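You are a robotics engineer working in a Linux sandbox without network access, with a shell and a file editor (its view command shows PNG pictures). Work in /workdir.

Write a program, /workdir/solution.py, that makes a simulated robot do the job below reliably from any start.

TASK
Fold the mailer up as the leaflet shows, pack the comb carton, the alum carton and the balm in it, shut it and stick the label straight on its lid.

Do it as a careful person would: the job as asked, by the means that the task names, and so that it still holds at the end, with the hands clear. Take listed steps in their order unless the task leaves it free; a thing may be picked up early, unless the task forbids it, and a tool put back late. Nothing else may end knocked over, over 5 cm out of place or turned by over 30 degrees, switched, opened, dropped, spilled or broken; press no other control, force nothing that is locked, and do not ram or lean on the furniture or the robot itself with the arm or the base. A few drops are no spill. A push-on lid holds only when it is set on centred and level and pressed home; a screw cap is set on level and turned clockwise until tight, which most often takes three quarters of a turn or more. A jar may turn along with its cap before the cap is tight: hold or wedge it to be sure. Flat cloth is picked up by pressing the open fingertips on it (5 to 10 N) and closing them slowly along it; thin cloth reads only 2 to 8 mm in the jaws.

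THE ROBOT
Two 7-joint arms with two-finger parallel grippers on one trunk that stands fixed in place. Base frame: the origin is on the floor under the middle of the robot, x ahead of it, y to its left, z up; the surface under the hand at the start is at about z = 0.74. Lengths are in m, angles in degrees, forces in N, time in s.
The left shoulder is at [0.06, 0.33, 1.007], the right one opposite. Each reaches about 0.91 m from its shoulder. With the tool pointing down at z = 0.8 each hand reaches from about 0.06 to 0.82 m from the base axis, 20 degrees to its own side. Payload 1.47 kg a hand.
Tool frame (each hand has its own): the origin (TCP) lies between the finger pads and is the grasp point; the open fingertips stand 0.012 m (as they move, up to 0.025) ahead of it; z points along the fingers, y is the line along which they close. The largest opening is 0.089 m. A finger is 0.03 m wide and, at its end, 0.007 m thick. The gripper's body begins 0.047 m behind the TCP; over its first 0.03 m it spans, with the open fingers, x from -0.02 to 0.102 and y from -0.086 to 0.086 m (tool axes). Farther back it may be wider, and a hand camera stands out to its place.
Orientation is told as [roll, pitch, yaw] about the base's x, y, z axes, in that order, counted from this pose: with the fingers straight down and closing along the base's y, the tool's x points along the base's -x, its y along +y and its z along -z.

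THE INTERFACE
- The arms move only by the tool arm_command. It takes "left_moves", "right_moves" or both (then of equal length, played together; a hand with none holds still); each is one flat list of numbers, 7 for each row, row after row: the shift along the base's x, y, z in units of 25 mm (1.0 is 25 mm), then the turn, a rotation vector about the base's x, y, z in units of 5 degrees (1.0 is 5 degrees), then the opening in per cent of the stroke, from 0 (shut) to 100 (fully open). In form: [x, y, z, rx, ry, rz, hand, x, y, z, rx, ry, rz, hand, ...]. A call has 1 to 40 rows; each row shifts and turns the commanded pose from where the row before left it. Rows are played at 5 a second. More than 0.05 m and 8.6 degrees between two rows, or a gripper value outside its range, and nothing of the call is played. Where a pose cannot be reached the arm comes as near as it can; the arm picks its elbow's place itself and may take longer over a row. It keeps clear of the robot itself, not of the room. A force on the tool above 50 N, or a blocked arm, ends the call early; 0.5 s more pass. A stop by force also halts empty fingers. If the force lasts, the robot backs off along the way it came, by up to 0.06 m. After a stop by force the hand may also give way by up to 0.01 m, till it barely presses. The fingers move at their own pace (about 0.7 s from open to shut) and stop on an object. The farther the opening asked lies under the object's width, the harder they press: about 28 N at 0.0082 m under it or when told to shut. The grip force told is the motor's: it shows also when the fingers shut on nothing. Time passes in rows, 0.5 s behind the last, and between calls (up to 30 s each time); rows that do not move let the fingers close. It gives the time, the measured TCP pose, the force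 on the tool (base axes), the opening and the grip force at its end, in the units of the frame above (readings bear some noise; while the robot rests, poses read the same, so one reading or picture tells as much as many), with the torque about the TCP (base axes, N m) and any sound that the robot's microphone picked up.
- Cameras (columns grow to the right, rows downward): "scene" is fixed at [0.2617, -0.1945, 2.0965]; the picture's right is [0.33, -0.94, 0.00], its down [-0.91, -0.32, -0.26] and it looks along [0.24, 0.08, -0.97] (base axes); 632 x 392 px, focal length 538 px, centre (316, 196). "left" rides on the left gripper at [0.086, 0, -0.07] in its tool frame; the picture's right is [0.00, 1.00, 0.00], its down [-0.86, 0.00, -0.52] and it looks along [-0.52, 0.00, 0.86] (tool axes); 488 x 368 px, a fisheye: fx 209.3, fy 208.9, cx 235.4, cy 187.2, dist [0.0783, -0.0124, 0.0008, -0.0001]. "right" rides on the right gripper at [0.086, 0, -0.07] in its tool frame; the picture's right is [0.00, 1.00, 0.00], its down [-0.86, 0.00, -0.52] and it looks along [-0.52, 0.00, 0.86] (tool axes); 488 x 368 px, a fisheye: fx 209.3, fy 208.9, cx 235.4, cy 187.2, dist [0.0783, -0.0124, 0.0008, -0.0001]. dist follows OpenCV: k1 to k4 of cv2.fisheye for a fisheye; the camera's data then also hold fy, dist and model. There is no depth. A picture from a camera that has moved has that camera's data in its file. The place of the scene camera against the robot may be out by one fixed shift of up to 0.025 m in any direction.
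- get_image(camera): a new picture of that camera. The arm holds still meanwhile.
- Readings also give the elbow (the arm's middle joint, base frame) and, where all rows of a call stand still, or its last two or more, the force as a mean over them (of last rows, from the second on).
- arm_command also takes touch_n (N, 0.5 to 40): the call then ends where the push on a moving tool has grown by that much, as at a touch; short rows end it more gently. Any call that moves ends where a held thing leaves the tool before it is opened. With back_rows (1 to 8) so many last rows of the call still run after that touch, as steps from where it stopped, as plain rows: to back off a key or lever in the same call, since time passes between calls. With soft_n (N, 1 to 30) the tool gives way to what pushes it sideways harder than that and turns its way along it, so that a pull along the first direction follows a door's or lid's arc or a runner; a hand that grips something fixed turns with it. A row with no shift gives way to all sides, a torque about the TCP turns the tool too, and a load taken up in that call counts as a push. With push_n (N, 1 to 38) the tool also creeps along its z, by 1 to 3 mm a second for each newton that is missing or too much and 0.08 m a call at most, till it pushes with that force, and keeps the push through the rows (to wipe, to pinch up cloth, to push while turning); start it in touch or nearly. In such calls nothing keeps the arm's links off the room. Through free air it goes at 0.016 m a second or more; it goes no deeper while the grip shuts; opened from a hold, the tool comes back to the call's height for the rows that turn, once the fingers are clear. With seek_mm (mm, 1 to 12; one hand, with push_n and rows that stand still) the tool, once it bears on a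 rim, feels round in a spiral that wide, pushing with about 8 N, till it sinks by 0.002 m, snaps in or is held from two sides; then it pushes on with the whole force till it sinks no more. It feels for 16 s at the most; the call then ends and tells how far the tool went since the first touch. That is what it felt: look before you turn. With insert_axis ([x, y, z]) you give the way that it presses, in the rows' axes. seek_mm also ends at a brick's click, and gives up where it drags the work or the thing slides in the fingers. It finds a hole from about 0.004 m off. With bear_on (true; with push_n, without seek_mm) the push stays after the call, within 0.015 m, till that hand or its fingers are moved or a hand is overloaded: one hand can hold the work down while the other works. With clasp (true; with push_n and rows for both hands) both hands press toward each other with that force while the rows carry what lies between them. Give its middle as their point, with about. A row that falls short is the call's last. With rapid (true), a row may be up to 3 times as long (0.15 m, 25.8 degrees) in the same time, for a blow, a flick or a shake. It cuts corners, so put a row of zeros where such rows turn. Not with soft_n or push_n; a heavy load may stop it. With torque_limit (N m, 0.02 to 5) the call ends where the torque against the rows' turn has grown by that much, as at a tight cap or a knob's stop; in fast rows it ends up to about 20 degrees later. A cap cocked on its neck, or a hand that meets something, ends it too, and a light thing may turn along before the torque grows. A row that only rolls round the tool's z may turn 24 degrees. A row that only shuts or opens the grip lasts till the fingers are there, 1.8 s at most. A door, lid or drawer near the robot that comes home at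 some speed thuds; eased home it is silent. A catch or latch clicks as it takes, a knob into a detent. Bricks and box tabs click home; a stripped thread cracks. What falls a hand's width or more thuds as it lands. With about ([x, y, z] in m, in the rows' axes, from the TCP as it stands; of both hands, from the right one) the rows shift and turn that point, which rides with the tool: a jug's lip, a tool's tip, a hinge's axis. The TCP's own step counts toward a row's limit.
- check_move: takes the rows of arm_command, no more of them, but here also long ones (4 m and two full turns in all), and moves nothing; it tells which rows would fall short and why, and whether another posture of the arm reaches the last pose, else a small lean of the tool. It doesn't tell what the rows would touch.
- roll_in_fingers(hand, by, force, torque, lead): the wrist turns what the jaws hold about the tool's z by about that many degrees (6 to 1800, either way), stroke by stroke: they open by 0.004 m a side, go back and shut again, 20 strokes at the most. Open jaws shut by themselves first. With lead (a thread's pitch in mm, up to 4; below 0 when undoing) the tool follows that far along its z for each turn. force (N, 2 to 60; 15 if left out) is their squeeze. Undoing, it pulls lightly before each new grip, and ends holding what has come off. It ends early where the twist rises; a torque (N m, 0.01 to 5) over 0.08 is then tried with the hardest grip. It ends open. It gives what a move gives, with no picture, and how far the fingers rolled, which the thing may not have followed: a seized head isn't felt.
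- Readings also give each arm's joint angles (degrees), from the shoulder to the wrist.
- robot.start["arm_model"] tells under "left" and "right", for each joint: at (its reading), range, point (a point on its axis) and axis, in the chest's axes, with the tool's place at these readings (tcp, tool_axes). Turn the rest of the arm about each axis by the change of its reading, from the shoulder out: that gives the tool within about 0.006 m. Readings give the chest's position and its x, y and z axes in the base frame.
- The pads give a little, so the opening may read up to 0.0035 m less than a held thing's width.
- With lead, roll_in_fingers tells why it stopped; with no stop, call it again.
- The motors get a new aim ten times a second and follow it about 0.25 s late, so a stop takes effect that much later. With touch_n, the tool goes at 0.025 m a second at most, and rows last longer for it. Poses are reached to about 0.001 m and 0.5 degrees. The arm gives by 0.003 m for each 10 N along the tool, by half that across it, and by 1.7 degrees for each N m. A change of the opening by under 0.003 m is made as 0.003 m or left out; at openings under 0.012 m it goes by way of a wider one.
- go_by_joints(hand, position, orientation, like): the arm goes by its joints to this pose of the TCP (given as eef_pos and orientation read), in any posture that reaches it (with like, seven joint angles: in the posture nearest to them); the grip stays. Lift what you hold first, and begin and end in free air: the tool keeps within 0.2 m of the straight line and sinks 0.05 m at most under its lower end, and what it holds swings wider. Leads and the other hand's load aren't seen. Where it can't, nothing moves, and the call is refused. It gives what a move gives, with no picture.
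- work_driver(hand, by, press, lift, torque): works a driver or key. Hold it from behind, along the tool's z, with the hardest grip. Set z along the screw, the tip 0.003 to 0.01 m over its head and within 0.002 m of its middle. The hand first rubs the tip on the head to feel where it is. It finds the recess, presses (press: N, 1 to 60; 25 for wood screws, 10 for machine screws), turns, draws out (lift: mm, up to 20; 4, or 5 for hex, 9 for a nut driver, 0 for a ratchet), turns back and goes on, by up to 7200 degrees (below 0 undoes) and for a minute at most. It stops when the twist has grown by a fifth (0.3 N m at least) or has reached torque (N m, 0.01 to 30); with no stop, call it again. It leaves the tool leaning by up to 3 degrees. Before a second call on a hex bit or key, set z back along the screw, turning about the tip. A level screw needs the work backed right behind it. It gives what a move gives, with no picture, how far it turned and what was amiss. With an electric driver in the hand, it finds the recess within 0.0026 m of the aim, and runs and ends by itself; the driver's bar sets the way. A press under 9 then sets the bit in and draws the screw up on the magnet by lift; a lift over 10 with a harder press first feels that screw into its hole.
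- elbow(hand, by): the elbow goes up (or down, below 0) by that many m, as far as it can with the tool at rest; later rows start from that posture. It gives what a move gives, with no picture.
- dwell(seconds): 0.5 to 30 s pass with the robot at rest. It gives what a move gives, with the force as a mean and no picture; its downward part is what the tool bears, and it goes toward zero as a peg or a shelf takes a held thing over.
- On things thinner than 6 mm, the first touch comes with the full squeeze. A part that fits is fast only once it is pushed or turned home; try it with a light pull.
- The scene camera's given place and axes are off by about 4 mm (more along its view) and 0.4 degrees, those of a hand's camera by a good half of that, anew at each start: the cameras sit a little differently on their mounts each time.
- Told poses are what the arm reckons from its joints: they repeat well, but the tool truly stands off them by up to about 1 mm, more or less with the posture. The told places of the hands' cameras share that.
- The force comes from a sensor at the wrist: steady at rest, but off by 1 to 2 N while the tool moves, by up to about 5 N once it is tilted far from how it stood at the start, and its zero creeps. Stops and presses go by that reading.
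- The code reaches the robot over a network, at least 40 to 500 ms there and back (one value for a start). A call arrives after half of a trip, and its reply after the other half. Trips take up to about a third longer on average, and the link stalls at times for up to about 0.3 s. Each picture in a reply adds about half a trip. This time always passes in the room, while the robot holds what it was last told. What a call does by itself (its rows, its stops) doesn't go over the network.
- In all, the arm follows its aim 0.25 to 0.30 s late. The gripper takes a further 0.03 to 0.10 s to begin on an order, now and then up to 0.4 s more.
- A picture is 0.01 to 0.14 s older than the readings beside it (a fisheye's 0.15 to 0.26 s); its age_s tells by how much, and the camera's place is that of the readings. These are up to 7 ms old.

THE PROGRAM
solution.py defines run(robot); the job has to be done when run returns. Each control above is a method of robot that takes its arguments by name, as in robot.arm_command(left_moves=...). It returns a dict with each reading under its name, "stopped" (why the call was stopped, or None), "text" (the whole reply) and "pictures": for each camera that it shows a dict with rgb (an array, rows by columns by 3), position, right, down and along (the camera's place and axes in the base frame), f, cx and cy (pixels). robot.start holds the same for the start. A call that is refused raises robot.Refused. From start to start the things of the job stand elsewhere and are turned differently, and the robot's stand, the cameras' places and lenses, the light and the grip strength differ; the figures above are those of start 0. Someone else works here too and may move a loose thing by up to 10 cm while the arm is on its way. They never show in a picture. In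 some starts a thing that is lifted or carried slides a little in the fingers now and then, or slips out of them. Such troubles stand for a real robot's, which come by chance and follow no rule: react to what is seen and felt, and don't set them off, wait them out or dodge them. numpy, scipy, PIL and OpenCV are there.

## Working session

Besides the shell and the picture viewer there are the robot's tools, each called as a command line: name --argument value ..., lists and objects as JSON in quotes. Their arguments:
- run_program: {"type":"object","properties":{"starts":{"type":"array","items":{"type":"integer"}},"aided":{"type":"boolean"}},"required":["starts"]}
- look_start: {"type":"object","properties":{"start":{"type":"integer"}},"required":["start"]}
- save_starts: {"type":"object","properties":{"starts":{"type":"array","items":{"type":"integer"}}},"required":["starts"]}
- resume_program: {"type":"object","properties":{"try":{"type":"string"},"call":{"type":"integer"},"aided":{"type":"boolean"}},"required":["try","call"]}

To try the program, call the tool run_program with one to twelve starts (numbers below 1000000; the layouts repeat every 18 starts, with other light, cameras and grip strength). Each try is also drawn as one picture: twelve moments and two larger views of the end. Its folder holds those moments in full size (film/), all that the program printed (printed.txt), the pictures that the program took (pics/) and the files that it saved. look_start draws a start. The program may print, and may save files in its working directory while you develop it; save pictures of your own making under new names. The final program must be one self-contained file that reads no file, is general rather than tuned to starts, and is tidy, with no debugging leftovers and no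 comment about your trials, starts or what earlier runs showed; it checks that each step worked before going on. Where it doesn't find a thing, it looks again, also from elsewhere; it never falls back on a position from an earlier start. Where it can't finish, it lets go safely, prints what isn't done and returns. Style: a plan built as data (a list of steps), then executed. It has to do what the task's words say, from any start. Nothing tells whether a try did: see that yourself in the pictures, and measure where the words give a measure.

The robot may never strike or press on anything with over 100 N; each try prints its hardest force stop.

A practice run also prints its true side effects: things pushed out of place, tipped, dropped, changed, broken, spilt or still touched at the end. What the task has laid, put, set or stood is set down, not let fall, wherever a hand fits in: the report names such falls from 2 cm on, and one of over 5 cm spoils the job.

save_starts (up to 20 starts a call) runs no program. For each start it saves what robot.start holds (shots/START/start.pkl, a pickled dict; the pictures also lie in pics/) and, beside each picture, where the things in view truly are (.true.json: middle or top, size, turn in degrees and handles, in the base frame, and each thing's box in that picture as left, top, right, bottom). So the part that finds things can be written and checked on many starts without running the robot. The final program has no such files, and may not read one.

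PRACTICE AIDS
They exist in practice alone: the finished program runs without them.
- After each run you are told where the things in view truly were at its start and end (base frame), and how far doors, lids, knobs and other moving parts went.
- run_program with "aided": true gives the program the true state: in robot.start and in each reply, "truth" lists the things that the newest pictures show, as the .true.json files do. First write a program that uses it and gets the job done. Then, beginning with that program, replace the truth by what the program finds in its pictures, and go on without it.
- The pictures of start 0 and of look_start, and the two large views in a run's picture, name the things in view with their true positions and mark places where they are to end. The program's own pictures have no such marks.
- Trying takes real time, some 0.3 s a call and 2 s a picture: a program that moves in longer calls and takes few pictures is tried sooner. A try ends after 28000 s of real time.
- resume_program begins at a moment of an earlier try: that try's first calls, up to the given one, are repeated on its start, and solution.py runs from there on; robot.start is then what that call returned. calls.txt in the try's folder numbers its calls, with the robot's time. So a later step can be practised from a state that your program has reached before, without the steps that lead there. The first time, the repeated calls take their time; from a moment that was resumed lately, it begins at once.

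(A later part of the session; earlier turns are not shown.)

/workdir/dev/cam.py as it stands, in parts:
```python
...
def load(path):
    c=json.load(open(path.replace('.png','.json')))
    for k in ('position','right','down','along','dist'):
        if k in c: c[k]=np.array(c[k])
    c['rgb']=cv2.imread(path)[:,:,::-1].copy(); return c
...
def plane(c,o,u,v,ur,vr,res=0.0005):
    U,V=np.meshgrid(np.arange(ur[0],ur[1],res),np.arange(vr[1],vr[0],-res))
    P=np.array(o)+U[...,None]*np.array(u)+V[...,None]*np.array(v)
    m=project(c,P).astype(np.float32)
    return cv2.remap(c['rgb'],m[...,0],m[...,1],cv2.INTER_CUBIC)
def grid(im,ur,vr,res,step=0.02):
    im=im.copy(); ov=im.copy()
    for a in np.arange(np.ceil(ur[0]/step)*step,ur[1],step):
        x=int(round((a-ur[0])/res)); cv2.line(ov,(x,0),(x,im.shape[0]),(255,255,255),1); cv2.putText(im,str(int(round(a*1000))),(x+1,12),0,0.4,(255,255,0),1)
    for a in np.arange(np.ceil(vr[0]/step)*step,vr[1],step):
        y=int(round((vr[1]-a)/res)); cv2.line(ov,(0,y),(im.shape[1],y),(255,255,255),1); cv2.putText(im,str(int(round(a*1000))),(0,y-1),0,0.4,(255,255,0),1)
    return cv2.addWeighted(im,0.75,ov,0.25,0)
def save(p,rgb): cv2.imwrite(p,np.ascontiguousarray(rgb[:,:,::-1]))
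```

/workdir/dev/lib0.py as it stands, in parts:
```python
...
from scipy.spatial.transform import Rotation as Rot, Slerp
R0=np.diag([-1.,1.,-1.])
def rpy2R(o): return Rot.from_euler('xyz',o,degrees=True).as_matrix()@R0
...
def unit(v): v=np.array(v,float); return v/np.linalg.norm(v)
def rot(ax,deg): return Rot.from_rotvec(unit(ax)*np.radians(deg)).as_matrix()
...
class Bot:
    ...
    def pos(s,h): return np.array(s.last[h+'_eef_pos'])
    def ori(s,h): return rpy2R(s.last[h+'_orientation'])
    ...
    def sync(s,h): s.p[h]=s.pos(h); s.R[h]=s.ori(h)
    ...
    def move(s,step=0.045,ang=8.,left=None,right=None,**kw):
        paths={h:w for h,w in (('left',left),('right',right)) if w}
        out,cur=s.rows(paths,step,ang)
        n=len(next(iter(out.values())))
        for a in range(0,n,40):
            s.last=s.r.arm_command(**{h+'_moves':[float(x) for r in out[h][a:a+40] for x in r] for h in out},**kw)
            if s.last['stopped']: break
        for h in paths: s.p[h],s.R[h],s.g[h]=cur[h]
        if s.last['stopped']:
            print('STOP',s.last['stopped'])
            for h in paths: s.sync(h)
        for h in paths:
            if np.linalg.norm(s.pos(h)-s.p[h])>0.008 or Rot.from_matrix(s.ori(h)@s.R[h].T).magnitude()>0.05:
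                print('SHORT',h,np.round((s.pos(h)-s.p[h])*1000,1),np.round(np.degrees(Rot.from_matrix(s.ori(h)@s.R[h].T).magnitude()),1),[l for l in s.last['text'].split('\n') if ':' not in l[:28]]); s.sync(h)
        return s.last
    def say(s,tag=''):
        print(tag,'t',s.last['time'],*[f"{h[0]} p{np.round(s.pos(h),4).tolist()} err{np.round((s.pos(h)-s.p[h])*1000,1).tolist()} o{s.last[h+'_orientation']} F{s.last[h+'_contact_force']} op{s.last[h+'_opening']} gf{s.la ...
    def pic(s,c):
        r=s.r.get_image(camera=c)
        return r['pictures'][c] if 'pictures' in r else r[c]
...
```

View /tmp/a.png

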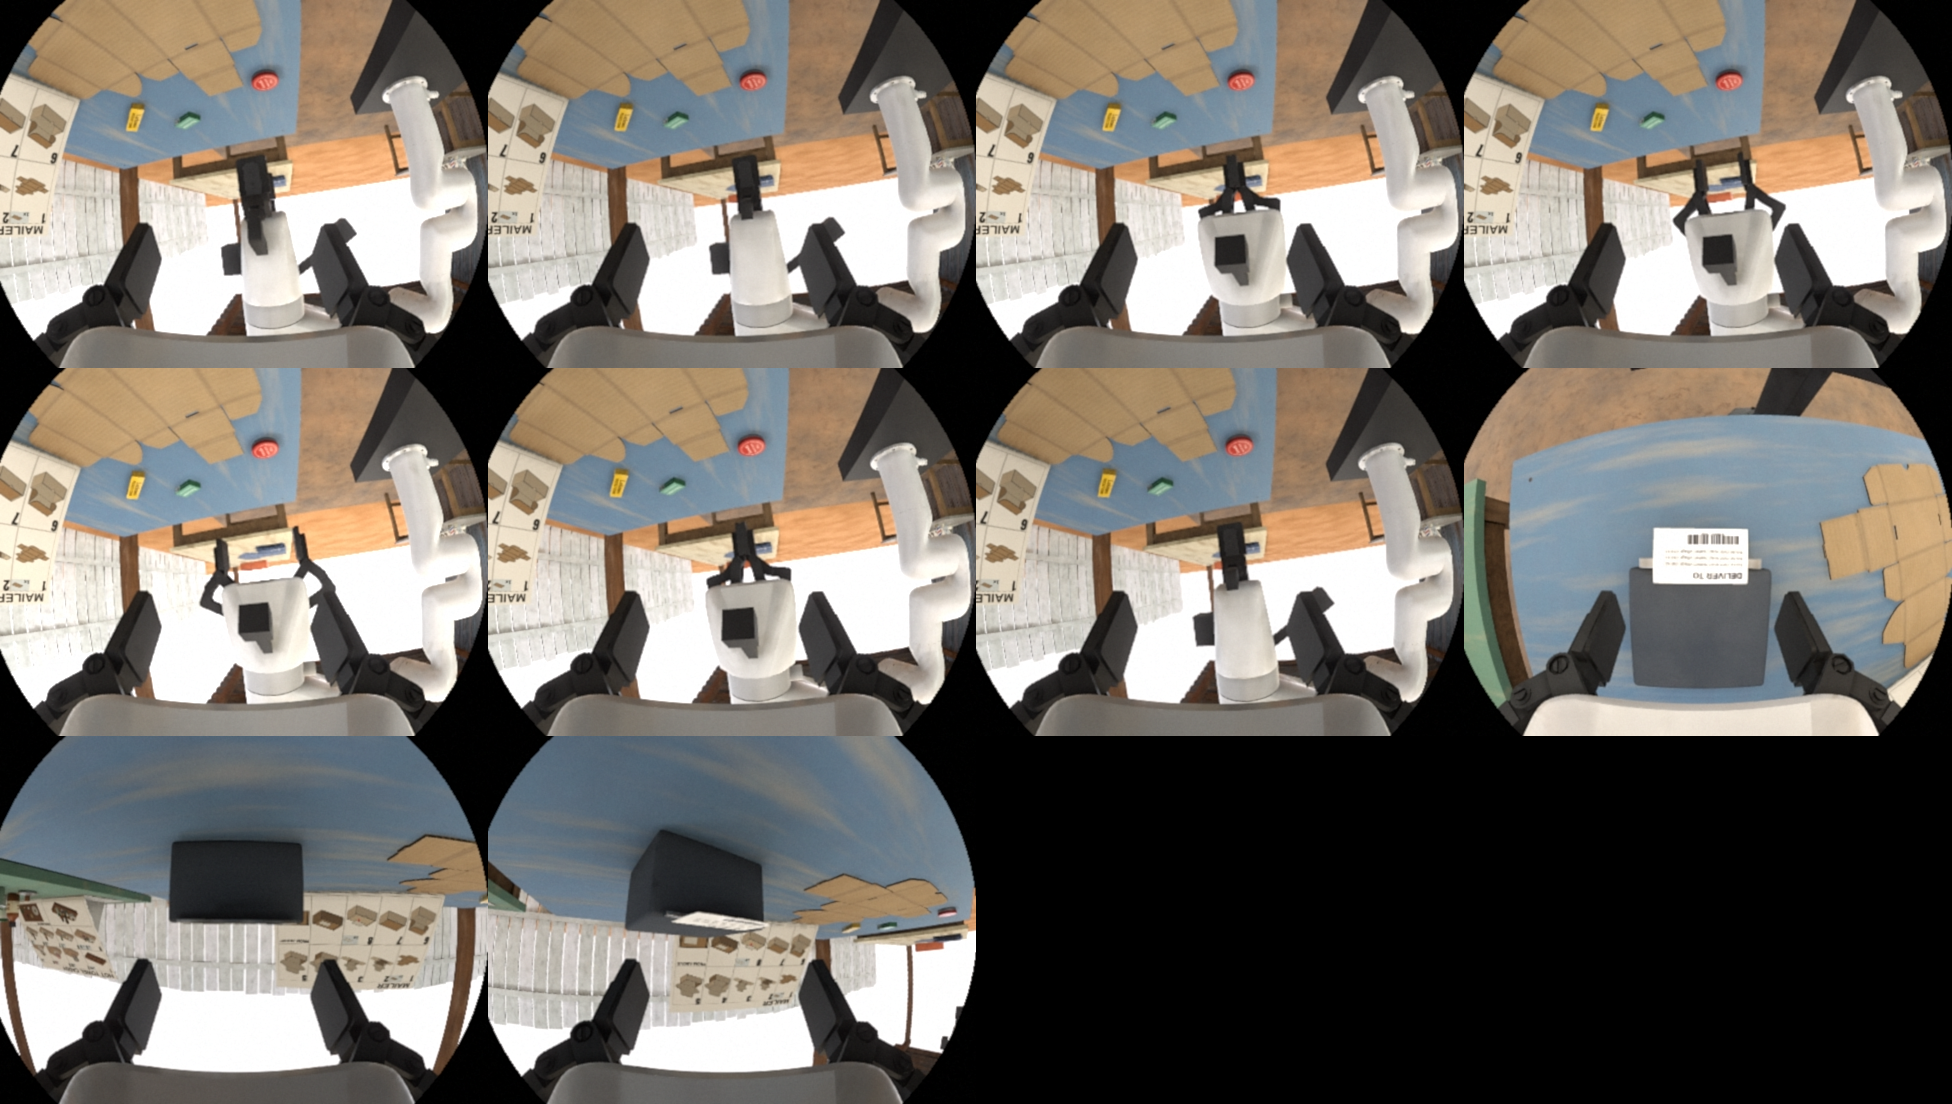

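```bash
cd /workdir/dev; python3 -c "
from cam import *
ims=[]
ur=(-0.11,0.11);vr=(-0.04,0.2)
for n in ['008','010','013','019']:
    c=load(f'../runs/004_start17/pics/{n}_right.png')
    ims.append(grid(plane(c,[0.4503,0.12-0.012,0.9498],[1,0,0],[0,0,1],ur,vr,0.0004),ur,vr,0.0004,0.02))
save('/tmp/a.png',np.vstack([np.hstack(ims[:2]),np.hstack(ims[2:])]))
c=load('../runs/004_start17/pics/022_right.png')
a=np.radians(-97); u=np.array([np.cos(a),np.sin(a),0]); v=np.cross([0,0,1],u)
ur=(-0.08,0.08);vr=(-0.04,0.13)
save('/tmp/b.png',grid(plane(c,[0.534,-0.373,0.8155],u,v,ur,vr,0.00025),ur,vr,0.00025,0.01))
"
```

```text
(no output)
```

View /tmp/a.png

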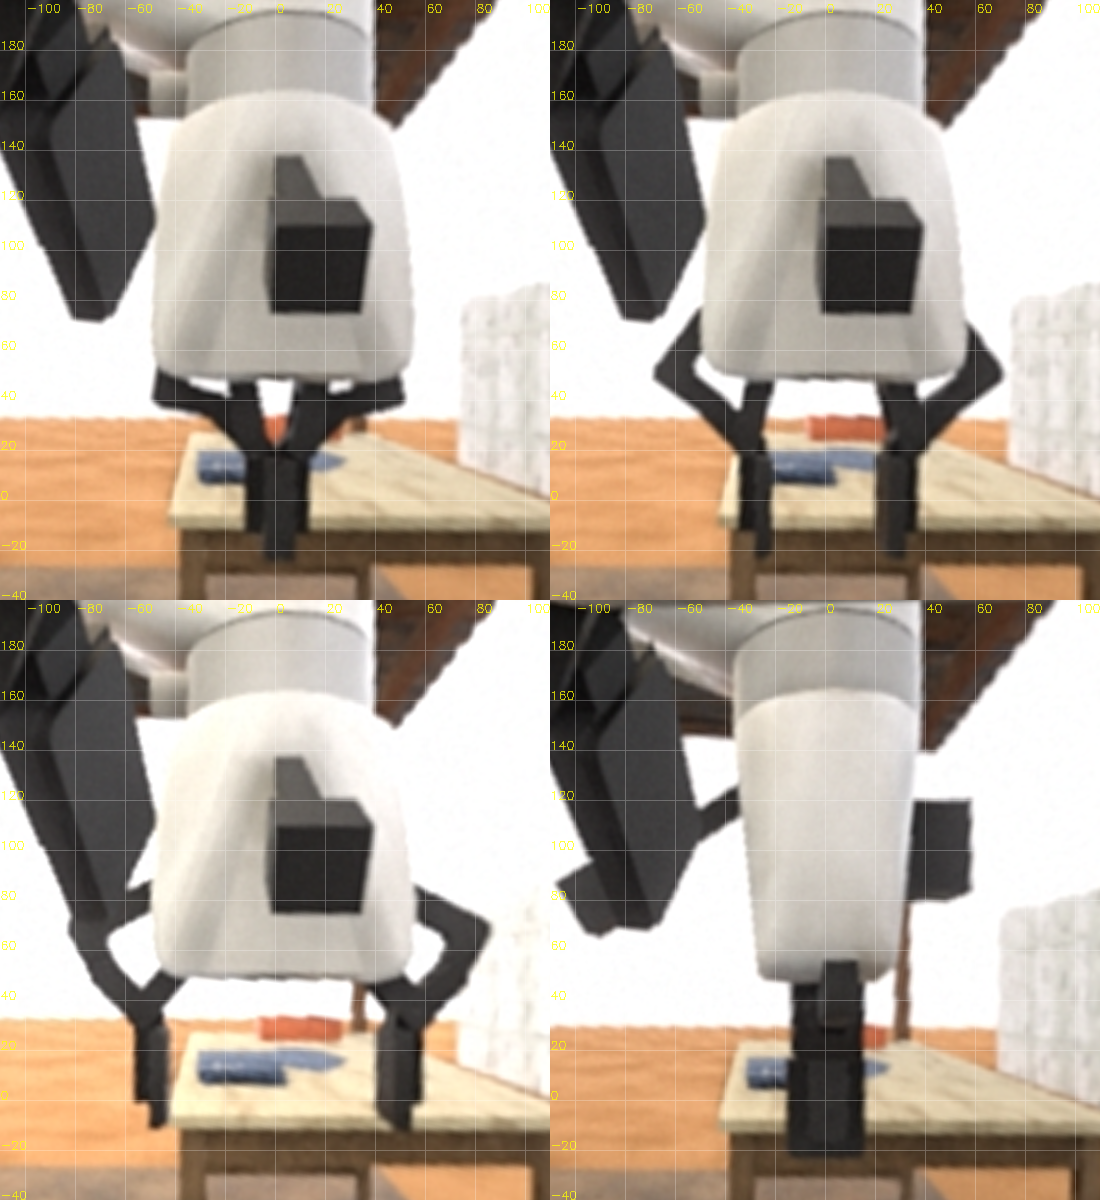

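View /tmp/b.png

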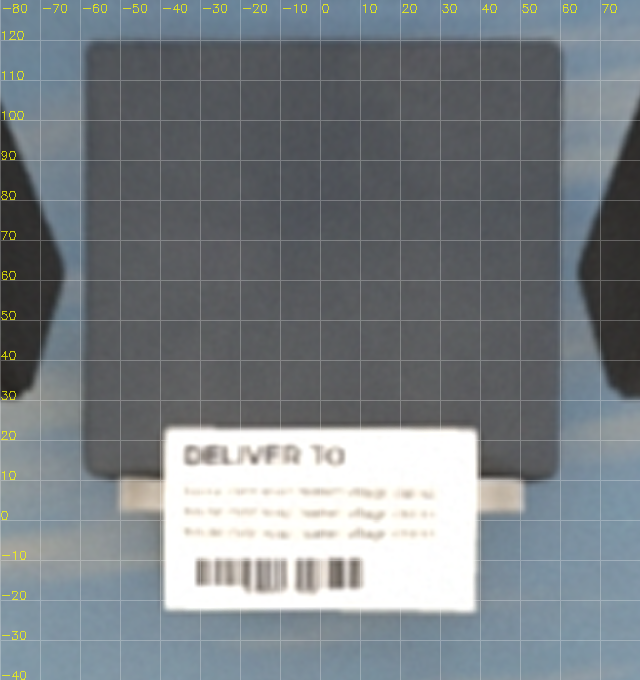

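```bash
cd /workdir/dev; cat >> lib0.py <<'E'
Z=np.array([0,0,1.])
def tipz(g):
    c=(g/100*0.0888/2+0.026-0.035)/0.055
    return 0.059098+0.055*np.sqrt(1-c*c)+0.061-0.150
def axes(z,x):
    z=unit(z); x=unit(np.array(x)-z*np.dot(z,x)); return np.array([x,np.cross(z,x),z]).T
class Frame:
    def __init__(s,c,yaw):
        s.c=np.array([c[0],c[1],0.74]); s.R=rot(Z,yaw); s.yaw=yaw
    def P(s,p): return s.c+s.R@(np.array(p,float)/1000)
    def inv(s,p): return s.R.T@(np.array(p)-s.c)*1000
    def W(s,p,R,g=0,off=(0,0,0)):
        """waypoint: fingertip middle (+off, mm, tool axes) at p (mm, mailer frame)"""
        Rw=s.R@R
        return (s.P(p)-Rw@(np.array(off)/1000+[0,0,tipz(g)]),Rw,g)
def truth(r): return {t['name']:t for t in r['truth']}
def angles(b,tag='',pic=None):
    T=truth(b.last)
    for c in (pic or []):
        T.update(truth(b.r.get_image(camera=c)))
    m=T.get('mailer')
    print(tag,'t',b.last['time'],m and (m['centre'],m['yaw'],m['tilt']),{''.join(w[0] for w in n.split()[1:]):t['now'] for n,t in sorted(T.items()) if 'now' in t},'FL',b.last['left_contact_force'],'FR',b.last['right_contact_force'],[l for l in b.last['text'].split('\n') if 'sound' in l or 'hear' in l])
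    return T
E
cat > e3.py <<'E'
def run(robot):
    b=Bot(robot)
    m=truth(robot.start)['mailer']; M=Frame(m['centre'],m['yaw'])
    RL=axes([np.sin(.7),0,-np.cos(.7)],[0,-1,0])
    RR=axes([0,0,-1],[0,-1,0])
    b.move(left=[M.W([-50,35,120],RL),M.W([-50,35,15],RL)],right=[M.W([40,-135,120],RR),M.W([40,-135,10],RR)]); b.say()
    b.move(left=[M.W([-50,35,0],RL)],touch_n=8); b.say(); print(M.inv(b.pos('left')+b.ori('left')[:,2]*tipz(0)))
    b.move(right=[M.W([40,-135,-5],RR)],touch_n=2); b.say(); z0=M.inv(b.pos('right')+b.ori('right')[:,2]*tipz(0))[2]; print(z0)
    print(b.last['text'])
    b.move(right=[M.W([40,-135,z0+1],RR)]); b.say()
    b.move(right=[M.W([40,-118,z0+1],RR)],touch_n=2); b.say(); p=M.inv(b.pos('right')+b.ori('right')[:,2]*tipz(0)); print(p)
    angles(b,'touch',['right','left','scene'])
    r=-43.5-(p[1]+15)
    for th in [5,10,20,30,45]:
        t=np.radians(th)
        b.move(right=[M.W([40,-43.5-r*np.cos(t)-15,z0+1+r*np.sin(t)*(1-th/150)],RR)],step=0.004)
        angles(b,f'th{th}',['right'])
    def push(th,h=40):
        t=np.radians(th); return M.W([40,-43.5-h*np.cos(t)-15-1.5*np.sin(t),z0+1.5+h*np.sin(t)-1.5*np.cos(t)],RR)
    b.move(right=[M.W([40,-43.5-r*np.cos(1.05)-15,35],RR)],step=0.004); angles(b,'60',['right'])
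    b.move(right=[M.W([40,-135,35],RR)],step=0.01); angles(b,'rel',['right'])
    robot.dwell(seconds=10); angles(b,'rel10',['right'])
E
cat lib0.py e3.py > ../solution.py
```

```text
(no output)
```

run_program --starts '[17]' --aided true

```text
start 17: the program ran to its end; ended at 29 s after 24 calls; force stops 0; side effects: order box is still touched; picture: runs/005_start17/film.png
truly, at the start (base frame, m): mailer middle [0.523, 0.006, 0.741], turned -84.0 degrees; comb carton middle [0.725, 0.213, 0.748], turned 43.0 degrees; mailer inside top [0.527, 0.006, 0.743], turned -84.0 degrees; alum carton middle [0.626, 0.296, 0.748], turned 26.0 degrees; balm middle [0.421, 0.208, 0.748], turned -79.0 degrees; label middle [0.534, -0.373, 0.815], turned -97.0 degrees; mailer left inner wall middle [0.505, 0.192, 0.741], turned to -0.0 degrees (shut 90.0, open 0.0); mailer left wall top middle [0.508, 0.157, 0.741], turned to -0.0 degrees (shut 90.0, open 0.0); mailer left outer wall middle [0.512, 0.121, 0.741], turned to -0.0 degrees (shut 90.0, open 0.0); mailer left front ear middle [0.44, 0.097, 0.741], turned to -0.0 degrees (shut 90.0, open 0.0); mailer left back ear middle [0.587, 0.112, 0.741], turned to 0.0 degrees (shut 90.0, open 0.0); mailer right front ear middle [0.459, -0.1, 0.741], turned to -0.0 degrees (shut 90.0, open 0.0); mailer front wall middle [0.448, -0.002, 0.741], turned to 0.0 degrees (shut 90.0, open 0.0); mailer left lid wing middle [0.662, 0.116, 0.741], turned to 0.0 degrees (shut 90.0, open 0.0); mailer right outer wall middle [0.535, -0.109, 0.741], turned to -0.0 degrees (shut 90.0, open 0.0); mailer right wall top middle [0.539, -0.145, 0.741], turned to -0.0 degrees (shut 90.0, open 0.0)
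truly, at the end (base frame, m): mailer middle [0.528, 0.006, 0.742], turned -84.0 degrees; comb carton middle [0.725, 0.213, 0.748], turned 43.0 degrees; mailer inside top [0.532, 0.007, 0.743], turned -84.0 degrees; alum carton middle [0.626, 0.296, 0.748], turned 26.0 degrees; balm middle [0.421, 0.208, 0.748], turned -79.0 degrees; label middle [0.534, -0.373, 0.815], turned -97.0 degrees; mailer left back ear middle [0.591, 0.112, 0.742], turned to 0.0 degrees (shut 90.0, open 0.0); mailer left outer wall middle [0.515, 0.122, 0.742], turned to 0.0 degrees (shut 90.0, open 0.0); mailer back wall middle [0.604, 0.014, 0.742], turned to 0.0 degrees (shut 90.0, open 0.0); mailer left wall top middle [0.512, 0.157, 0.742], turned to -0.0 degrees (shut 90.0, open 0.0); mailer front wall middle [0.453, -0.002, 0.742], turned to 0.2 degrees (shut 90.0, open 0.0); mailer right front ear middle [0.465, -0.1, 0.742], turned to -0.0 degrees (shut 90.0, open 0.0); mailer left front ear middle [0.443, 0.096, 0.742], turned to 0.0 degrees (shut 90.0, open 0.0); mailer left lid wing middle [0.666, 0.117, 0.742], turned to 0.0 degrees (shut 90.0, open 0.0); mailer left inner wall middle [0.508, 0.192, 0.742], turned to -0.0 degrees (shut 90.0, open 0.0); mailer lid middle [0.677, 0.022, 0.742], turned to -0.0 degrees (shut 90.0, open 0.0)
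truly, parts that move: mailer left inner wall turns from 90 (shut) to 0 (open) degrees: -0 at the start, -0 to -0 on the way, -0 at the end; mailer left wall top turns from 90 (shut) to 0 (open) degrees: -0 at the start, -0 to -0 on the way, -0 at the end; mailer left outer wall turns from 90 (shut) to 0 (open) degrees: -0 at the start, -0 to -0 on the way, 0 at the end; mailer left front ear turns from 90 (shut) to 0 (open) degrees: -0 at the start, -0 to -0 on the way, 0 at the end; mailer left back ear turns from 90 (shut) to 0 (open) degrees: 0 at the start, 0 to 0 on the way, 0 at the end; mailer right front ear turns from 90 (shut) to 0 (open) degrees: -0 at the start, -0 to -0 on the way, -0 at the end; mailer front wall turns from 90 (shut) to 0 (open) degrees: 0 at the start, 0 to 0.2 on the way, 0.2 at the end; mailer left lid wing turns from 90 (shut) to 0 (open) degrees: 0 at the start, 0 to 0 on the way, 0 at the end
nd): the force on the tool changed by as much as was asked; the commanded pose now lies on the row's line, as far along as the tool got
 t 6.4 l p[0.5513, 0.0746, 0.7647] err[0.0, -0.1, 0.1] o[-40.1, -0.1, 5.8] F[-1.2, -0.2, 0.2] op0.0 gf17.5
 r p[0.3937, -0.0485, 0.7651] err[0.8, -0.6, -0.0] o[0.2, 0.0, 5.9] F[-0.5, 0.0, -0.1] op0.0 gf17.5
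 t 7.8 l p[0.5513, 0.0746, 0.7647] err[0.0, -0.1, 0.1] o[-40.1, -0.1, 5.7] F[-1.0, -0.1, 0.1] op0.0 gf18.0
 r p[0.4094, -0.0469, 0.7642] err[-0.4, -0.8, -0.9] o[0.2, 0.1, 5.9] F[-1.2, -0.4, -0.1] op0.0 gf16.0
[  40.65068023 -118.54960464   -0.15645438]
touch t 7.8 ([0.528, 0.006, 0.742], -84.0, 0) {'bw': 0.0, 'fw': -0.0, 'lbe': 0.0, 'lfe': 0.0, 'liw': -0.0, 'llw': 0.0, 'low': 0.0, 'lwt': -0.0, 'l': 0.0, 'rfe': 0.0} FL [-1.0, -0.1, 0.1] FR [-1.2, -0.4, -0.1] []
th5 t 9.4 ([0.528, 0.006, 0.741], -84.0, 0) {'bw': 0.1, 'fw': 0.2, 'lbe': 0.0, 'lfe': 0.0, 'liw': -0.0, 'llw': 0.0, 'low': 0.0, 'lwt': -0.0, 'l': 0.0, 'rfe': 0.0} FL [-1.0, -0.2, 0.1] FR [-0.3, 0.1, -0.3] []
th10 t 10.7 ([0.528, 0.006, 0.742], -84.0, 0) {'bw': 0.1, 'fw': 0.2, 'lbe': 0.0, 'lfe': 0.0, 'liw': -0.0, 'llw': 0.0, 'low': 0.0, 'lwt': -0.0, 'l': 0.0, 'rfe': 0.0} FL [-1.1, -0.1, 0.0] FR [-0.4, -0.2, -0.5] []
th20 t 12.1 ([0.528, 0.006, 0.741], -84.0, 0) {'bw': 0.0, 'fw': 0.2, 'lbe': 0.0, 'lfe': 0.0, 'liw': -0.0, 'llw': 0.0, 'low': 0.0, 'lwt': -0.0, 'l': 0.0, 'rfe': -0.0} FL [-1.1, -0.1, 0.1] FR [0.1, -0.2, -0.6] []
th30 t 13.4 ([0.528, 0.006, 0.741], -84.0, 0) {'bw': 0.0, 'fw': 0.2, 'lbe': 0.0, 'lfe': 0.0, 'liw': -0.0, 'llw': 0.0, 'low': 0.0, 'lwt': -0.0, 'l': 0.0, 'rfe': -0.0} FL [-1.1, -0.3, 0.1] FR [0.2, -0.2, -0.4] []
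th45 t 14.8 ([0.528, 0.006, 0.742], -84.0, 0) {'bw': 0.0, 'fw': 0.2, 'lbe': 0.0, 'lfe': 0.0, 'liw': -0.0, 'llw': 0.0, 'low': 0.0, 'lwt': -0.0, 'l': -0.0, 'rfe': -0.0} FL [-1.1, -0.3, 0.1] FR [-0.2, -0.5, -0.3] []
60 t 16.5 ([0.528, 0.006, 0.742], -84.0, 0) {'bw': 0.0, 'fw': 0.2, 'lbe': 0.0, 'lfe': 0.0, 'liw': -0.0, 'llw': 0.0, 'low': 0.0, 'lwt': -0.0, 'rfe': -0.0, 'row': 0.0} FL [-0.9, -0.2, 0.0] FR [-0.7, -0.2, -0.6] []
rel t 18.4 ([0.528, 0.006, 0.741], -84.0, 0) {'bw': 0.0, 'fw': 0.2, 'lbe': 0.0, 'lfe': 0.0, 'liw': -0.0, 'llw': 0.0, 'low': 0.0, 'lwt': -0.0, 'l': -0.0, 'rfe': -0.0} FL [-1.0, -0.1, 0.2] FR [-0.5, -0.2, -0.3] []
rel10 t 18.4 ([0.528, 0.006, 0.742], -84.0, 0) {'bw': 0.0, 'fw': 0.2, 'lbe': 0.0, 'lfe': 0.0, 'liw': -0.0, 'llw': 0.0, 'low': 0.0, 'lwt': -0.0, 'l': -0.0, 'rfe': -0.0} FL [-1.0, -0.1, 0.2] FR [-0.5, -0.2, -0.3] []
```

```bash
cd /workdir/runs/005_start17; head -12 printed.txt | cut -c1-260; grep -n -i "stop\|touch" printed.txt | cut -c1-300
```

```text
 t 2.6 l p[0.5509, 0.0748, 0.7728] err[-0.0, -0.2, -0.8] o[-40.1, -0.1, 5.7] F[-1.0, 0.0, 0.0] op0.0 gf18.2
 r p[0.393, -0.0488, 0.7742] err[0.1, -0.9, -0.2] o[0.2, 0.0, 5.9] F[-0.2, 0.0, -0.3] op0.0 gf18.2
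STOP stopped in row 1 (left hand): the force on the tool changed by as much as was asked; the commanded pose now lies on the row's line, as far along as the tool got
 t 4.2 l p[0.5513, 0.0747, 0.7646] err[0.0, 0.0, 0.0] o[-40.2, -0.1, 5.7] F[-1.5, 0.6, 1.6] op0.0 gf17.7
 r p[0.393, -0.0488, 0.7742] err[0.1, -0.9, -0.2] o[0.2, 0.0, 5.9] F[-0.3, -0.1, -0.3] op0.0 gf17.9
[-49.64436375  35.27622831   5.99652353]
STOP stopped in row 1 (right hand): the force on the tool changed by as much as was asked; the commanded pose now lies on the row's line, as far along as the tool got
 t 5.6 l p[0.551, 0.0746, 0.7646] err[-0.3, -0.1, 0.0] o[-40.1, -0.1, 5.7] F[-1.3, -0.1, 0.4] op0.0 gf17.9
 r p[0.3927, -0.0481, 0.7641] err[0.0, 0.0, 0.0] o[0.2, 0.0, 5.9] F[-0.6, 0.0, 0.2] op0.0 gf18.3
-0.25649147601702893
time: 5.6
left_eef_pos: [0.551, 0.0746, 0.7646]
3:STOP stopped in row 1 (left hand): the force on the tool changed by as much as was asked; the commanded pose now lies on the row's line, as far along as the tool got
7:STOP stopped in row 1 (right hand): the force on the tool changed by as much as was asked; the commanded pose now lies on the row's line, as far along as the tool got
31:stopped in row 1 (right hand): the force on the tool changed by as much as was asked; the commanded pose now lies on the row's line, as far along as the tool got
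37:touch t 7.8 ([0.528, 0.006, 0.742], -84.0, 0) {'bw': 0.0, 'fw': -0.0, 'lbe': 0.0, 'lfe': 0.0, 'liw': -0.0, 'llw': 0.0, 'low': 0.0, 'lwt': -0.0, 'l': 0.0, 'rfe': 0.0} FL [-1.0, -0.1, 0.1] FR [-1.2, -0.4, -0.1] []
```

```bash
cd /workdir/dev; python3 - <<'E'
s=open('lib0.py').read()
s=s.replace("R0=np.diag","""_LOG=open('log.txt','w')
def log(*a,**k): print(*a,**k,file=_LOG,flush=True)
R0=np.diag""",1)
s=s.replace("print('STOP',s.last['stopped'])","log('STOP',s.last['stopped'][:70])").replace("print('SHORT'","log('SHORT'").replace("print(tag,","log(tag,")
s+='''
def tip(b,M,h): return M.inv(b.pos(h)+b.ori(h)[:,2]*tipz(b.last[h+'_opening']/0.0888*100))
def nudge(b,h,d,**kw): return b.move(**{h:[(b.p[h]+np.array(d)/1000,None,None)]},**kw)
'''
open('lib0.py','w').write(s)
E
cat > e3.py <<'E'
def run(robot):
    b=Bot(robot)
    m=truth(robot.start)['mailer']; M=Frame(m['centre'],m['yaw'])
    RL=axes([np.sin(.7),0,-np.cos(.7)],[0,-1,0])
    RR=axes([0,0,-1],[0,-1,0])
    b.move(left=[M.W([-50,35,120],RL),M.W([-50,35,15],RL)],right=[M.W([40,-135,120],RR),M.W([40,-135,10],RR)])
    b.move(left=[M.W([-50,35,0],RL)],touch_n=4); nudge(b,'left',[0,0,-3]); b.say(); log(tip(b,M,'left'))
    b.move(right=[M.W([40,-135,-5],RR)],touch_n=2); z0=tip(b,M,'right')[2]; log(z0)
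    b.move(right=[M.W([40,-135,z0+0.7],RR)])
    b.move(right=[M.W([40,-118,z0+0.7],RR)],touch_n=2); log(tip(b,M,'right'))
    nudge(b,'right',M.R@[0,0.6,0]); p=tip(b,M,'right'); log(p)
    angles(b,'touch',['right'])
    r=-43.5-(p[1]+15)
    for th in [5,10,20,30,45]:
        t=np.radians(th)
        b.move(right=[M.W([40,-43.5-r*np.cos(t)-15,z0+0.7+r*np.sin(t)*(1-th/150)],RR)],step=0.004)
        angles(b,f'th{th}')
    b.move(right=[M.W([40,-43.5-r*np.cos(1.05)-15,35],RR)],step=0.004); angles(b,'60',['right'])
    b.move(right=[M.W([40,-135,35],RR)],step=0.01); angles(b,'rel',['right'])
    b.last=robot.dwell(seconds=10); angles(b,'rel10')
E
cat lib0.py e3.py > ../solution.py
```

```text
(no output)
```

run_program --starts '[17]' --aided true

```text
start 17: the program ran to its end; ended at 29 s after 18 calls; force stops 0; side effects: order box is still touched; order box back is still touched; picture: runs/006_start17/film.png
truly, at the start (base frame, m): mailer middle [0.523, 0.006, 0.741], turned -84.0 degrees; comb carton middle [0.725, 0.213, 0.748], turned 43.0 degrees; mailer inside top [0.527, 0.006, 0.743], turned -84.0 degrees; alum carton middle [0.626, 0.296, 0.748], turned 26.0 degrees; balm middle [0.421, 0.208, 0.748], turned -79.0 degrees; label middle [0.534, -0.373, 0.815], turned -97.0 degrees; mailer left inner wall middle [0.505, 0.192, 0.741], turned to -0.0 degrees (shut 90.0, open 0.0); mailer left wall top middle [0.508, 0.157, 0.741], turned to -0.0 degrees (shut 90.0, open 0.0); mailer left outer wall middle [0.512, 0.121, 0.741], turned to -0.0 degrees (shut 90.0, open 0.0); mailer left front ear middle [0.44, 0.097, 0.741], turned to -0.0 degrees (shut 90.0, open 0.0); mailer left back ear middle [0.587, 0.112, 0.741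], turned to 0.0 degrees (shut 90.0, open 0.0); mailer right front ear middle [0.459, -0.1, 0.741], turned to -0.0 degrees (shut 90.0, open 0.0); mailer front wall middle [0.448, -0.002, 0.741], turned to 0.0 degrees (shut 90.0, open 0.0); mailer left lid wing middle [0.662, 0.116, 0.741], turned to 0.0 degrees (shut 90.0, open 0.0); mailer right outer wall middle [0.535, -0.109, 0.741], turned to -0.0 degrees (shut 90.0, open 0.0); mailer right wall top middle [0.539, -0.145, 0.741], turned to -0.0 degrees (shut 90.0, open 0.0)
truly, at the end (base frame, m): mailer middle [0.529, 0.006, 0.741], turned -84.0 degrees; comb carton middle [0.725, 0.213, 0.748], turned 43.0 degrees; mailer inside top [0.533, 0.006, 0.743], turned -84.0 degrees; alum carton middle [0.626, 0.296, 0.748], turned 26.0 degrees; balm middle [0.421, 0.208, 0.748], turned -79.0 degrees; label middle [0.534, -0.373, 0.815], turned -97.0 degrees; mailer left back ear middle [0.592, 0.112, 0.742], turned to 0.0 degrees (shut 90.0, open 0.0); mailer left outer wall middle [0.516, 0.121, 0.742], turned to 0.0 degrees (shut 90.0, open 0.0); mailer back wall middle [0.604, 0.014, 0.741], turned to -0.0 degrees (shut 90.0, open 0.0); mailer left wall top middle [0.512, 0.157, 0.742], turned to -0.0 degrees (shut 90.0, open 0.0); mailer front wall middle [0.453, -0.003, 0.742], turned to 0.8 degrees (shut 90.0, open 0.0); mailer right front ear middle [0.466, -0.1, 0.742], turned to 0.0 degrees (shut 90.0, open 0.0); mailer left front ear middle [0.444, 0.096, 0.742], turned to 0.0 degrees (shut 90.0, open 0.0); mailer left lid wing middle [0.666, 0.117, 0.742], turned to 0.0 degrees (shut 90.0, open 0.0); mailer left inner wall middle [0.508, 0.192, 0.742], turned to -0.0 degrees (shut 90.0, open 0.0);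 mailer lid middle [0.678, 0.023, 0.742], turned to 0.0 degrees (shut 90.0, open 0.0)
truly, parts that move: mailer left inner wall turns from 90 (shut) to 0 (open) degrees: -0 at the start, -0 to -0 on the way, -0 at the end; mailer left wall top turns from 90 (shut) to 0 (open) degrees: -0 at the start, -0 to -0 on the way, -0 at the end; mailer left outer wall turns from 90 (shut) to 0 (open) degrees: -0 at the start, -0 to -0 on the way, 0 at the end; mailer left front ear turns from 90 (shut) to 0 (open) degrees: -0 at the start, -0 to -0 on the way, 0 at the end; mailer left back ear turns from 90 (shut) to 0 (open) degrees: 0 at the start, 0 to 0 on the way, 0 at the end; mailer right front ear turns from 90 (shut) to 0 (open) degrees: -0 at the start, -0 to -0 on the way, 0 at the end; mailer front wall turns from 90 (shut) to 0 (open) degrees: 0 at the start, 0 to 0.8 on the way, 0.8 at the end; mailer left lid wing turns from 90 (shut) to 0 (open) degrees: 0 at the start, 0 to 0 on the way, 0 at the end
```

```bash
cd /workdir; cat > dev/last <<'E'
#!/bin/bash
d=$(ls -d /workdir/runs/* | tail -${1:-1} | head -1); echo $d; cut -c1-${2:-260} $(find $d -name log.txt)
E
chmod +x dev/last; dev/last
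```

```text
/workdir/runs/006_start17
STOP stopped in row 1 (left hand): the force on the tool changed by as much
 t 4.9 l p[0.5511, 0.0744, 0.7643] err[0.2, -0.3, 2.7] o[-40.2, -0.3, 5.7] F[-2.4, 0.9, 5.3] op0.0 gf17.9
 r p[0.393, -0.0488, 0.7742] err[0.1, -0.9, -0.2] o[0.2, 0.0, 5.9] F[-0.2, 0.0, -0.3] op0.0 gf18.3
[-49.36657286  35.11090256   5.69675021]
STOP stopped in row 1 (right hand): the force on the tool changed by as muc
-0.4564914760170069
[ 4.05512280e+01 -1.18539152e+02  4.35456210e-02]
[ 4.05563043e+01 -1.17534177e+02 -5.64543790e-02]
touch t 9.3 ([0.529, 0.006, 0.742], -84.0, 0) {'bw': 0.0, 'fw': 0.0, 'lbe': 0.0, 'lfe': 0.0, 'liw': -0.0, 'llw': 0.0, 'low': 0.0, 'lwt': -0.0, 'l': 0.0, 'rfe': 0.0} FL [-0.6, 0.0, 0.7] FR [-1.6, -0.9, -0.2] []
th5 t 10.6 ([0.529, 0.006, 0.741], -84.0, 0) {'bw': 0.0, 'fw': 0.8, 'lbe': 0.0, 'lfe': 0.0, 'liw': -0.0, 'llw': 0.0, 'low': 0.0, 'lwt': -0.0, 'l': 0.0, 'rfe': 0.0} FL [-0.9, 0.2, 1.0] FR [-0.1, -0.1, -0.2] []
th10 t 11.6 ([0.529, 0.006, 0.741], -84.0, 0) {'bw': 0.0, 'fw': 0.8, 'lbe': 0.0, 'lfe': 0.0, 'liw': -0.0, 'llw': 0.0, 'low': 0.0, 'lwt': -0.0, 'l': 0.0, 'rfe': 0.0} FL [-1.1, 0.2, 1.0] FR [-0.4, -0.4, -0.5] []
th20 t 12.9 ([0.529, 0.006, 0.741], -84.0, 0) {'bw': 0.0, 'fw': 0.8, 'lbe': 0.0, 'lfe': 0.0, 'liw': -0.0, 'llw': 0.0, 'low': 0.0, 'lwt': -0.0, 'l': 0.0, 'rfe': 0.0} FL [-1.1, 0.1, 1.0] FR [-0.3, -0.4, -0.3] []
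th30 t 14.0 ([0.529, 0.006, 0.741], -84.0, 0) {'bw': 0.0, 'fw': 0.8, 'lbe': 0.0, 'lfe': 0.0, 'liw': -0.0, 'llw': 0.0, 'low': 0.0, 'lwt': -0.0, 'l': 0.0, 'rfe': 0.0} FL [-1.2, 0.0, 0.9] FR [-0.3, -0.2, -0.3] []
th45 t 15.2 ([0.529, 0.006, 0.741], -84.0, 0) {'bw': 0.0, 'fw': 0.8, 'lbe': 0.0, 'lfe': 0.0, 'liw': -0.0, 'llw': 0.0, 'low': 0.0, 'lwt': -0.0, 'l': 0.0, 'rfe': 0.0} FL [-1.2, 0.1, 1.0] FR [-1.1, 0.0, 0.0] []
60 t 16.7 ([0.529, 0.006, 0.741], -84.0, 0) {'bw': 0.0, 'fw': 0.8, 'lbe': 0.0, 'lfe': 0.0, 'liw': -0.0, 'llw': 0.0, 'low': 0.0, 'lwt': -0.0, 'rfe': 0.0, 'row': -0.0} FL [-1.0, -0.1, 0.9] FR [-0.7, -0.4, -0.6] []
rel t 18.5 ([0.529, 0.006, 0.741], -84.0, 0) {'bw': 0.0, 'fw': 0.8, 'lbe': 0.0, 'lfe': 0.0, 'liw': -0.0, 'llw': 0.0, 'low': 0.0, 'lwt': -0.0, 'l': 0.0, 'rfe': 0.0} FL [-1.4, 0.1, 1.2] FR [-0.1, -0.4, -0.4] []
rel10 t 29.4 ([0.529, 0.006, 0.741], -84.0, 0) {'bw': -0.0, 'fw': 0.8, 'lbe': 0.0, 'lfe': 0.0, 'liw': -0.0, 'llw': 0.0, 'low': 0.0, 'lwt': -0.0, 'l': 0.0, 'rfe': 0.0} FL [-1.3, -0.1, 1.1] FR [-0.2, -0.3, -0.4] []
```

```bash
cd /workdir/dev; sed -i "s/nudge(b,'left',\[0,0,-3\]); b.say()/b.move(left=[(None,None,None)]*4,push_n=15,bear_on=True,insert_axis=[0,0,-1]); b.sync('left'); b.say()/" e3.py; python3 - <<'E'
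s=open('e3.py').read()
s=s.replace("b.move(left=[(None,None,None)]*4,push_n=15,bear_on=True,insert_axis=[0,0,-1])","bear(b,'left',15)")
open('e3.py','w').write(s)
s=open('lib0.py').read()
s+='''
def bear(b,h,n):
    try: b.move(**{h:[(None,None,None)]*6},push_n=n,bear_on=True,insert_axis=[0,0,-1])
    except b.r.Refused as e:
        log('refused',e); b.move(**{h:[(None,None,None)]*6},push_n=n,bear_on=True)
    log([l for l in b.last['text'].split('\\n') if ':' not in l[:28]])
'''
open('lib0.py','w').write(s)
E
cat lib0.py e3.py > ../solution.py
```

```text
(no output)
```

run_program --starts '[17]' --aided true

```text
start 17: the program ran to its end; ended at 31 s after 18 calls; force stops 0; side effects: order box is still touched; order box back is still touched; picture: runs/007_start17/film.png
truly, at the start (base frame, m): mailer middle [0.523, 0.006, 0.741], turned -84.0 degrees; comb carton middle [0.725, 0.213, 0.748], turned 43.0 degrees; mailer inside top [0.527, 0.006, 0.743], turned -84.0 degrees; alum carton middle [0.626, 0.296, 0.748], turned 26.0 degrees; balm middle [0.421, 0.208, 0.748], turned -79.0 degrees; label middle [0.534, -0.373, 0.815], turned -97.0 degrees; mailer left inner wall middle [0.505, 0.192, 0.741], turned to -0.0 degrees (shut 90.0, open 0.0); mailer left wall top middle [0.508, 0.157, 0.741], turned to -0.0 degrees (shut 90.0, open 0.0); mailer left outer wall middle [0.512, 0.121, 0.741], turned to -0.0 degrees (shut 90.0, open 0.0); mailer left front ear middle [0.44, 0.097, 0.741], turned to -0.0 degrees (shut 90.0, open 0.0); mailer left back ear middle [0.587, 0.112, 0.741], turned to 0.0 degrees (shut 90.0, open 0.0); mailer right front ear middle [0.459, -0.1, 0.741], turned to -0.0 degrees (shut 90.0,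 open 0.0); mailer front wall middle [0.448, -0.002, 0.741], turned to 0.0 degrees (shut 90.0, open 0.0); mailer left lid wing middle [0.662, 0.116, 0.741], turned to 0.0 degrees (shut 90.0, open 0.0); mailer right outer wall middle [0.535, -0.109, 0.741], turned to -0.0 degrees (shut 90.0, open 0.0); mailer right wall top middle [0.539, -0.145, 0.741], turned to -0.0 degrees (shut 90.0, open 0.0)
truly, at the end (base frame, m): mailer middle [0.525, 0.005, 0.741], turned -84.0 degrees; comb carton middle [0.725, 0.213, 0.748], turned 43.0 degrees; mailer inside top [0.529, 0.005, 0.743], turned -84.0 degrees; alum carton middle [0.626, 0.296, 0.748], turned 26.0 degrees; balm middle [0.421, 0.208, 0.748], turned -79.0 degrees; label middle [0.534, -0.373, 0.815], turned -97.0 degrees; mailer left back ear middle [0.589, 0.111, 0.741], turned to 0.0 degrees (shut 90.0, open 0.0); mailer left outer wall middle [0.513, 0.12, 0.742], turned to 0.0 degrees (shut 90.0, open 0.0); mailer back wall middle [0.601, 0.013, 0.741], turned to 0.0 degrees (shut 90.0, open 0.0); mailer front wall middle [0.45, -0.003, 0.742], turned to 0.1 degrees (shut 90.0, open 0.0); mailer left wall top middle [0.509, 0.156, 0.742], turned to -0.0 degrees (shut 90.0, open 0.0); mailer right front ear middle [0.462, -0.101, 0.742], turned to 0.1 degrees (shut 90.0, open 0.0); mailer left front ear middle [0.441, 0.095, 0.742], turned to 0.0 degrees (shut 90.0, open 0.0); mailer left lid wing middle [0.664, 0.115, 0.742], turned to 0.0 degrees (shut 90.0, open 0.0); mailer left inner wall middle [0.506, 0.191, 0.742], turned to -0.0 degrees (shut 90.0, open 0.0); mailer lid middle [0.675, 0.021, 0.742], turned to -0.0 degrees (shut 90.0, open 0.0)
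truly, parts that move: mailer left inner wall turns from 90 (shut) to 0 (open) degrees: -0 at the start, -0 to -0 on the way, -0 at the end; mailer left wall top turns from 90 (shut) to 0 (open) degrees: -0 at the start, -0 to -0 on the way, -0 at the end; mailer left outer wall turns from 90 (shut) to 0 (open) degrees: -0 at the start, -0 to -0 on the way, 0 at the end; mailer left front ear turns from 90 (shut) to 0 (open) degrees: -0 at the start, -0 to -0 on the way, 0 at the end; mailer left back ear turns from 90 (shut) to 0 (open) degrees: 0 at the start, 0 to 0 on the way, 0 at the end; mailer right front ear turns from 90 (shut) to 0 (open) degrees: -0 at the start, -0 to 0.1 on the way, 0.1 at the end; mailer front wall turns from 90 (shut) to 0 (open) degrees: 0 at the start, 0 to 0.1 on the way, 0.1 at the end; mailer left lid wing turns from 90 (shut) to 0 (open) degrees: 0 at the start, 0 to 0 on the way, 0 at the end
```

```bash
cd /workdir; dev/last | sed "s/'\(l[a-z]*\|r[a-z]*\)': -\?0.0,\? \?//g"
```

```text
/workdir/runs/007_start17
STOP stopped in row 1 (left hand): the force on the tool changed by as much
["left joints allow a turn about the tool's z of: [50.0, -360.0]"]
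 t 5.9 l p[0.5516, 0.0744, 0.7638] err[0.0, 0.0, 0.0] o[-40.5, -0.5, 5.7] F[-4.9, 3.0, 15.0] op0.0 gf17.8
 r p[0.3928, -0.0488, 0.7743] err[-0.1, -0.9, -0.1] o[0.2, 0.0, 5.9] F[-0.3, 0.0, -0.2] op0.0 gf17.9
[-49.21678195  35.67187004   5.27977097]
STOP stopped in row 1 (right hand): the force on the tool changed by as muc
-0.15649147601703994
STOP stopped in row 1 (right hand): the force on the tool changed by as muc
[  40.14364123 -122.37527718    0.54350852]
[  39.7404559  -121.42794324    0.84350852]
touch t 10.6 ([0.525, 0.005, 0.741], -84.0, 0) {'bw': 0.0, 'fw': 0.1, 'rfe': 0.1} FL [-3.6, 2.1, 14.5] FR [-0.1, -0.3, 0.0] []
th5 t 11.8 ([0.525, 0.005, 0.741], -84.0, 0) {'bw': 0.0, 'fw': 0.1, 'rfe': 0.1} FL [-3.3, 1.9, 14.1] FR [0.1, 0.2, -0.6] []
th10 t 12.9 ([0.525, 0.005, 0.741], -84.0, 0) {'bw': 0.0, 'fw': 0.1, 'rfe': 0.1} FL [-3.4, 1.9, 14.2] FR [-0.3, -0.3, -0.3] []
th20 t 14.1 ([0.525, 0.005, 0.741], -84.0, 0) {'bw': 0.0, 'fw': 0.1, 'rfe': 0.1} FL [-3.5, 1.9, 14.3] FR [0.1, -0.1, -0.5] []
th30 t 15.2 ([0.525, 0.005, 0.741], -84.0, 0) {'bw': 0.0, 'fw': 0.1, 'rfe': 0.1} FL [-3.3, 1.8, 14.2] FR [-0.3, -0.3, -0.3] []
th45 t 16.4 ([0.525, 0.005, 0.741], -84.0, 0) {'bw': 0.0, 'fw': 0.1, 'rfe': 0.1} FL [-3.4, 1.9, 14.3] FR [-0.5, -0.1, -0.7] []
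60 t 17.9 ([0.525, 0.005, 0.741], -84.0, 0) {'bw': 0.0, 'fw': 0.1, 'rfe': 0.1, } FL [-3.3, 1.8, 14.2] FR [-0.1, -0.2, -0.3] []
rel t 19.7 ([0.525, 0.005, 0.741], -84.0, 0) {'bw': 0.0, 'fw': 0.1, 'rfe': 0.1} FL [-3.2, 1.9, 14.3] FR [-0.5, 0.0, -0.4] []
rel10 t 30.6 ([0.525, 0.005, 0.741], -84.0, 0) {'bw': 0.0, 'fw': 0.1, 'rfe': 0.1} FL [-3.1, 1.4, 14.3] FR [-0.5, -0.1, -0.4] []
```

```bash
cd /workdir/dev; python3 - <<'E'
s=open('lib0.py').read()
s=s.replace("{''.join(w[0] for w in n.split()[1:]):t['now'] for n,t in sorted(T.items()) if 'now' in t}","' '.join(''.join(w[0] for w in n.split()[1:])+'='+str(t['now']) for n,t in sorted(T.items()) if 'now' in t and abs(t['now'])>0.25)")
open('lib0.py','w').write(s)
E
cat > e3.py <<'E'
def run(robot):
    b=Bot(robot)
    m=truth(robot.start)['mailer']; M=Frame(m['centre'],m['yaw'])
    RL=axes([np.sin(.7),0,-np.cos(.7)],[0,-1,0])
    RR=axes([0,0,-1],[0,-1,0])
    b.move(left=[M.W([-50,35,120],RL),M.W([-50,35,10],RL)],right=[M.W([40,-132,120],RR),M.W([40,-132,4],RR)])
    b.move(left=[M.W([-50,35,0],RL)],touch_n=3,step=0.001); bear(b,'left',15); b.say(); log(tip(b,M,'left'))
    b.move(right=[M.W([40,-132,-5],RR)],touch_n=2,step=0.001); z0=tip(b,M,'right')[2]; log(z0)
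    angles(b,'z',['right'])
    b.move(right=[M.W([40,-132,z0+0.3],RR)])
    b.move(right=[M.W([40,-118,z0+0.3],RR)],touch_n=2,step=0.001); log(tip(b,M,'right'))
    angles(b,'touch')
    ax=list(M.R@[0,1,0])
    b.move(right=[(None,None,None)]*3,push_n=4,insert_axis=ax); b.sync('right'); log(tip(b,M,'right'));angles(b,'push')
    for i in range(7):
        nudge(b,'right',[0,0,3 if i<2 else 6],step=0.001,push_n=4,insert_axis=ax); b.sync('right'); log(tip(b,M,'right'));angles(b,'up')
    b.pic('right'); b.pic('left')
    nudge(b,'right',M.R@[0,-30,0]); angles(b,'rel')
    b.last=robot.dwell(seconds=10); angles(b,'rel10')
E
cat lib0.py e3.py > ../solution.py
```

```text
(no output)
```

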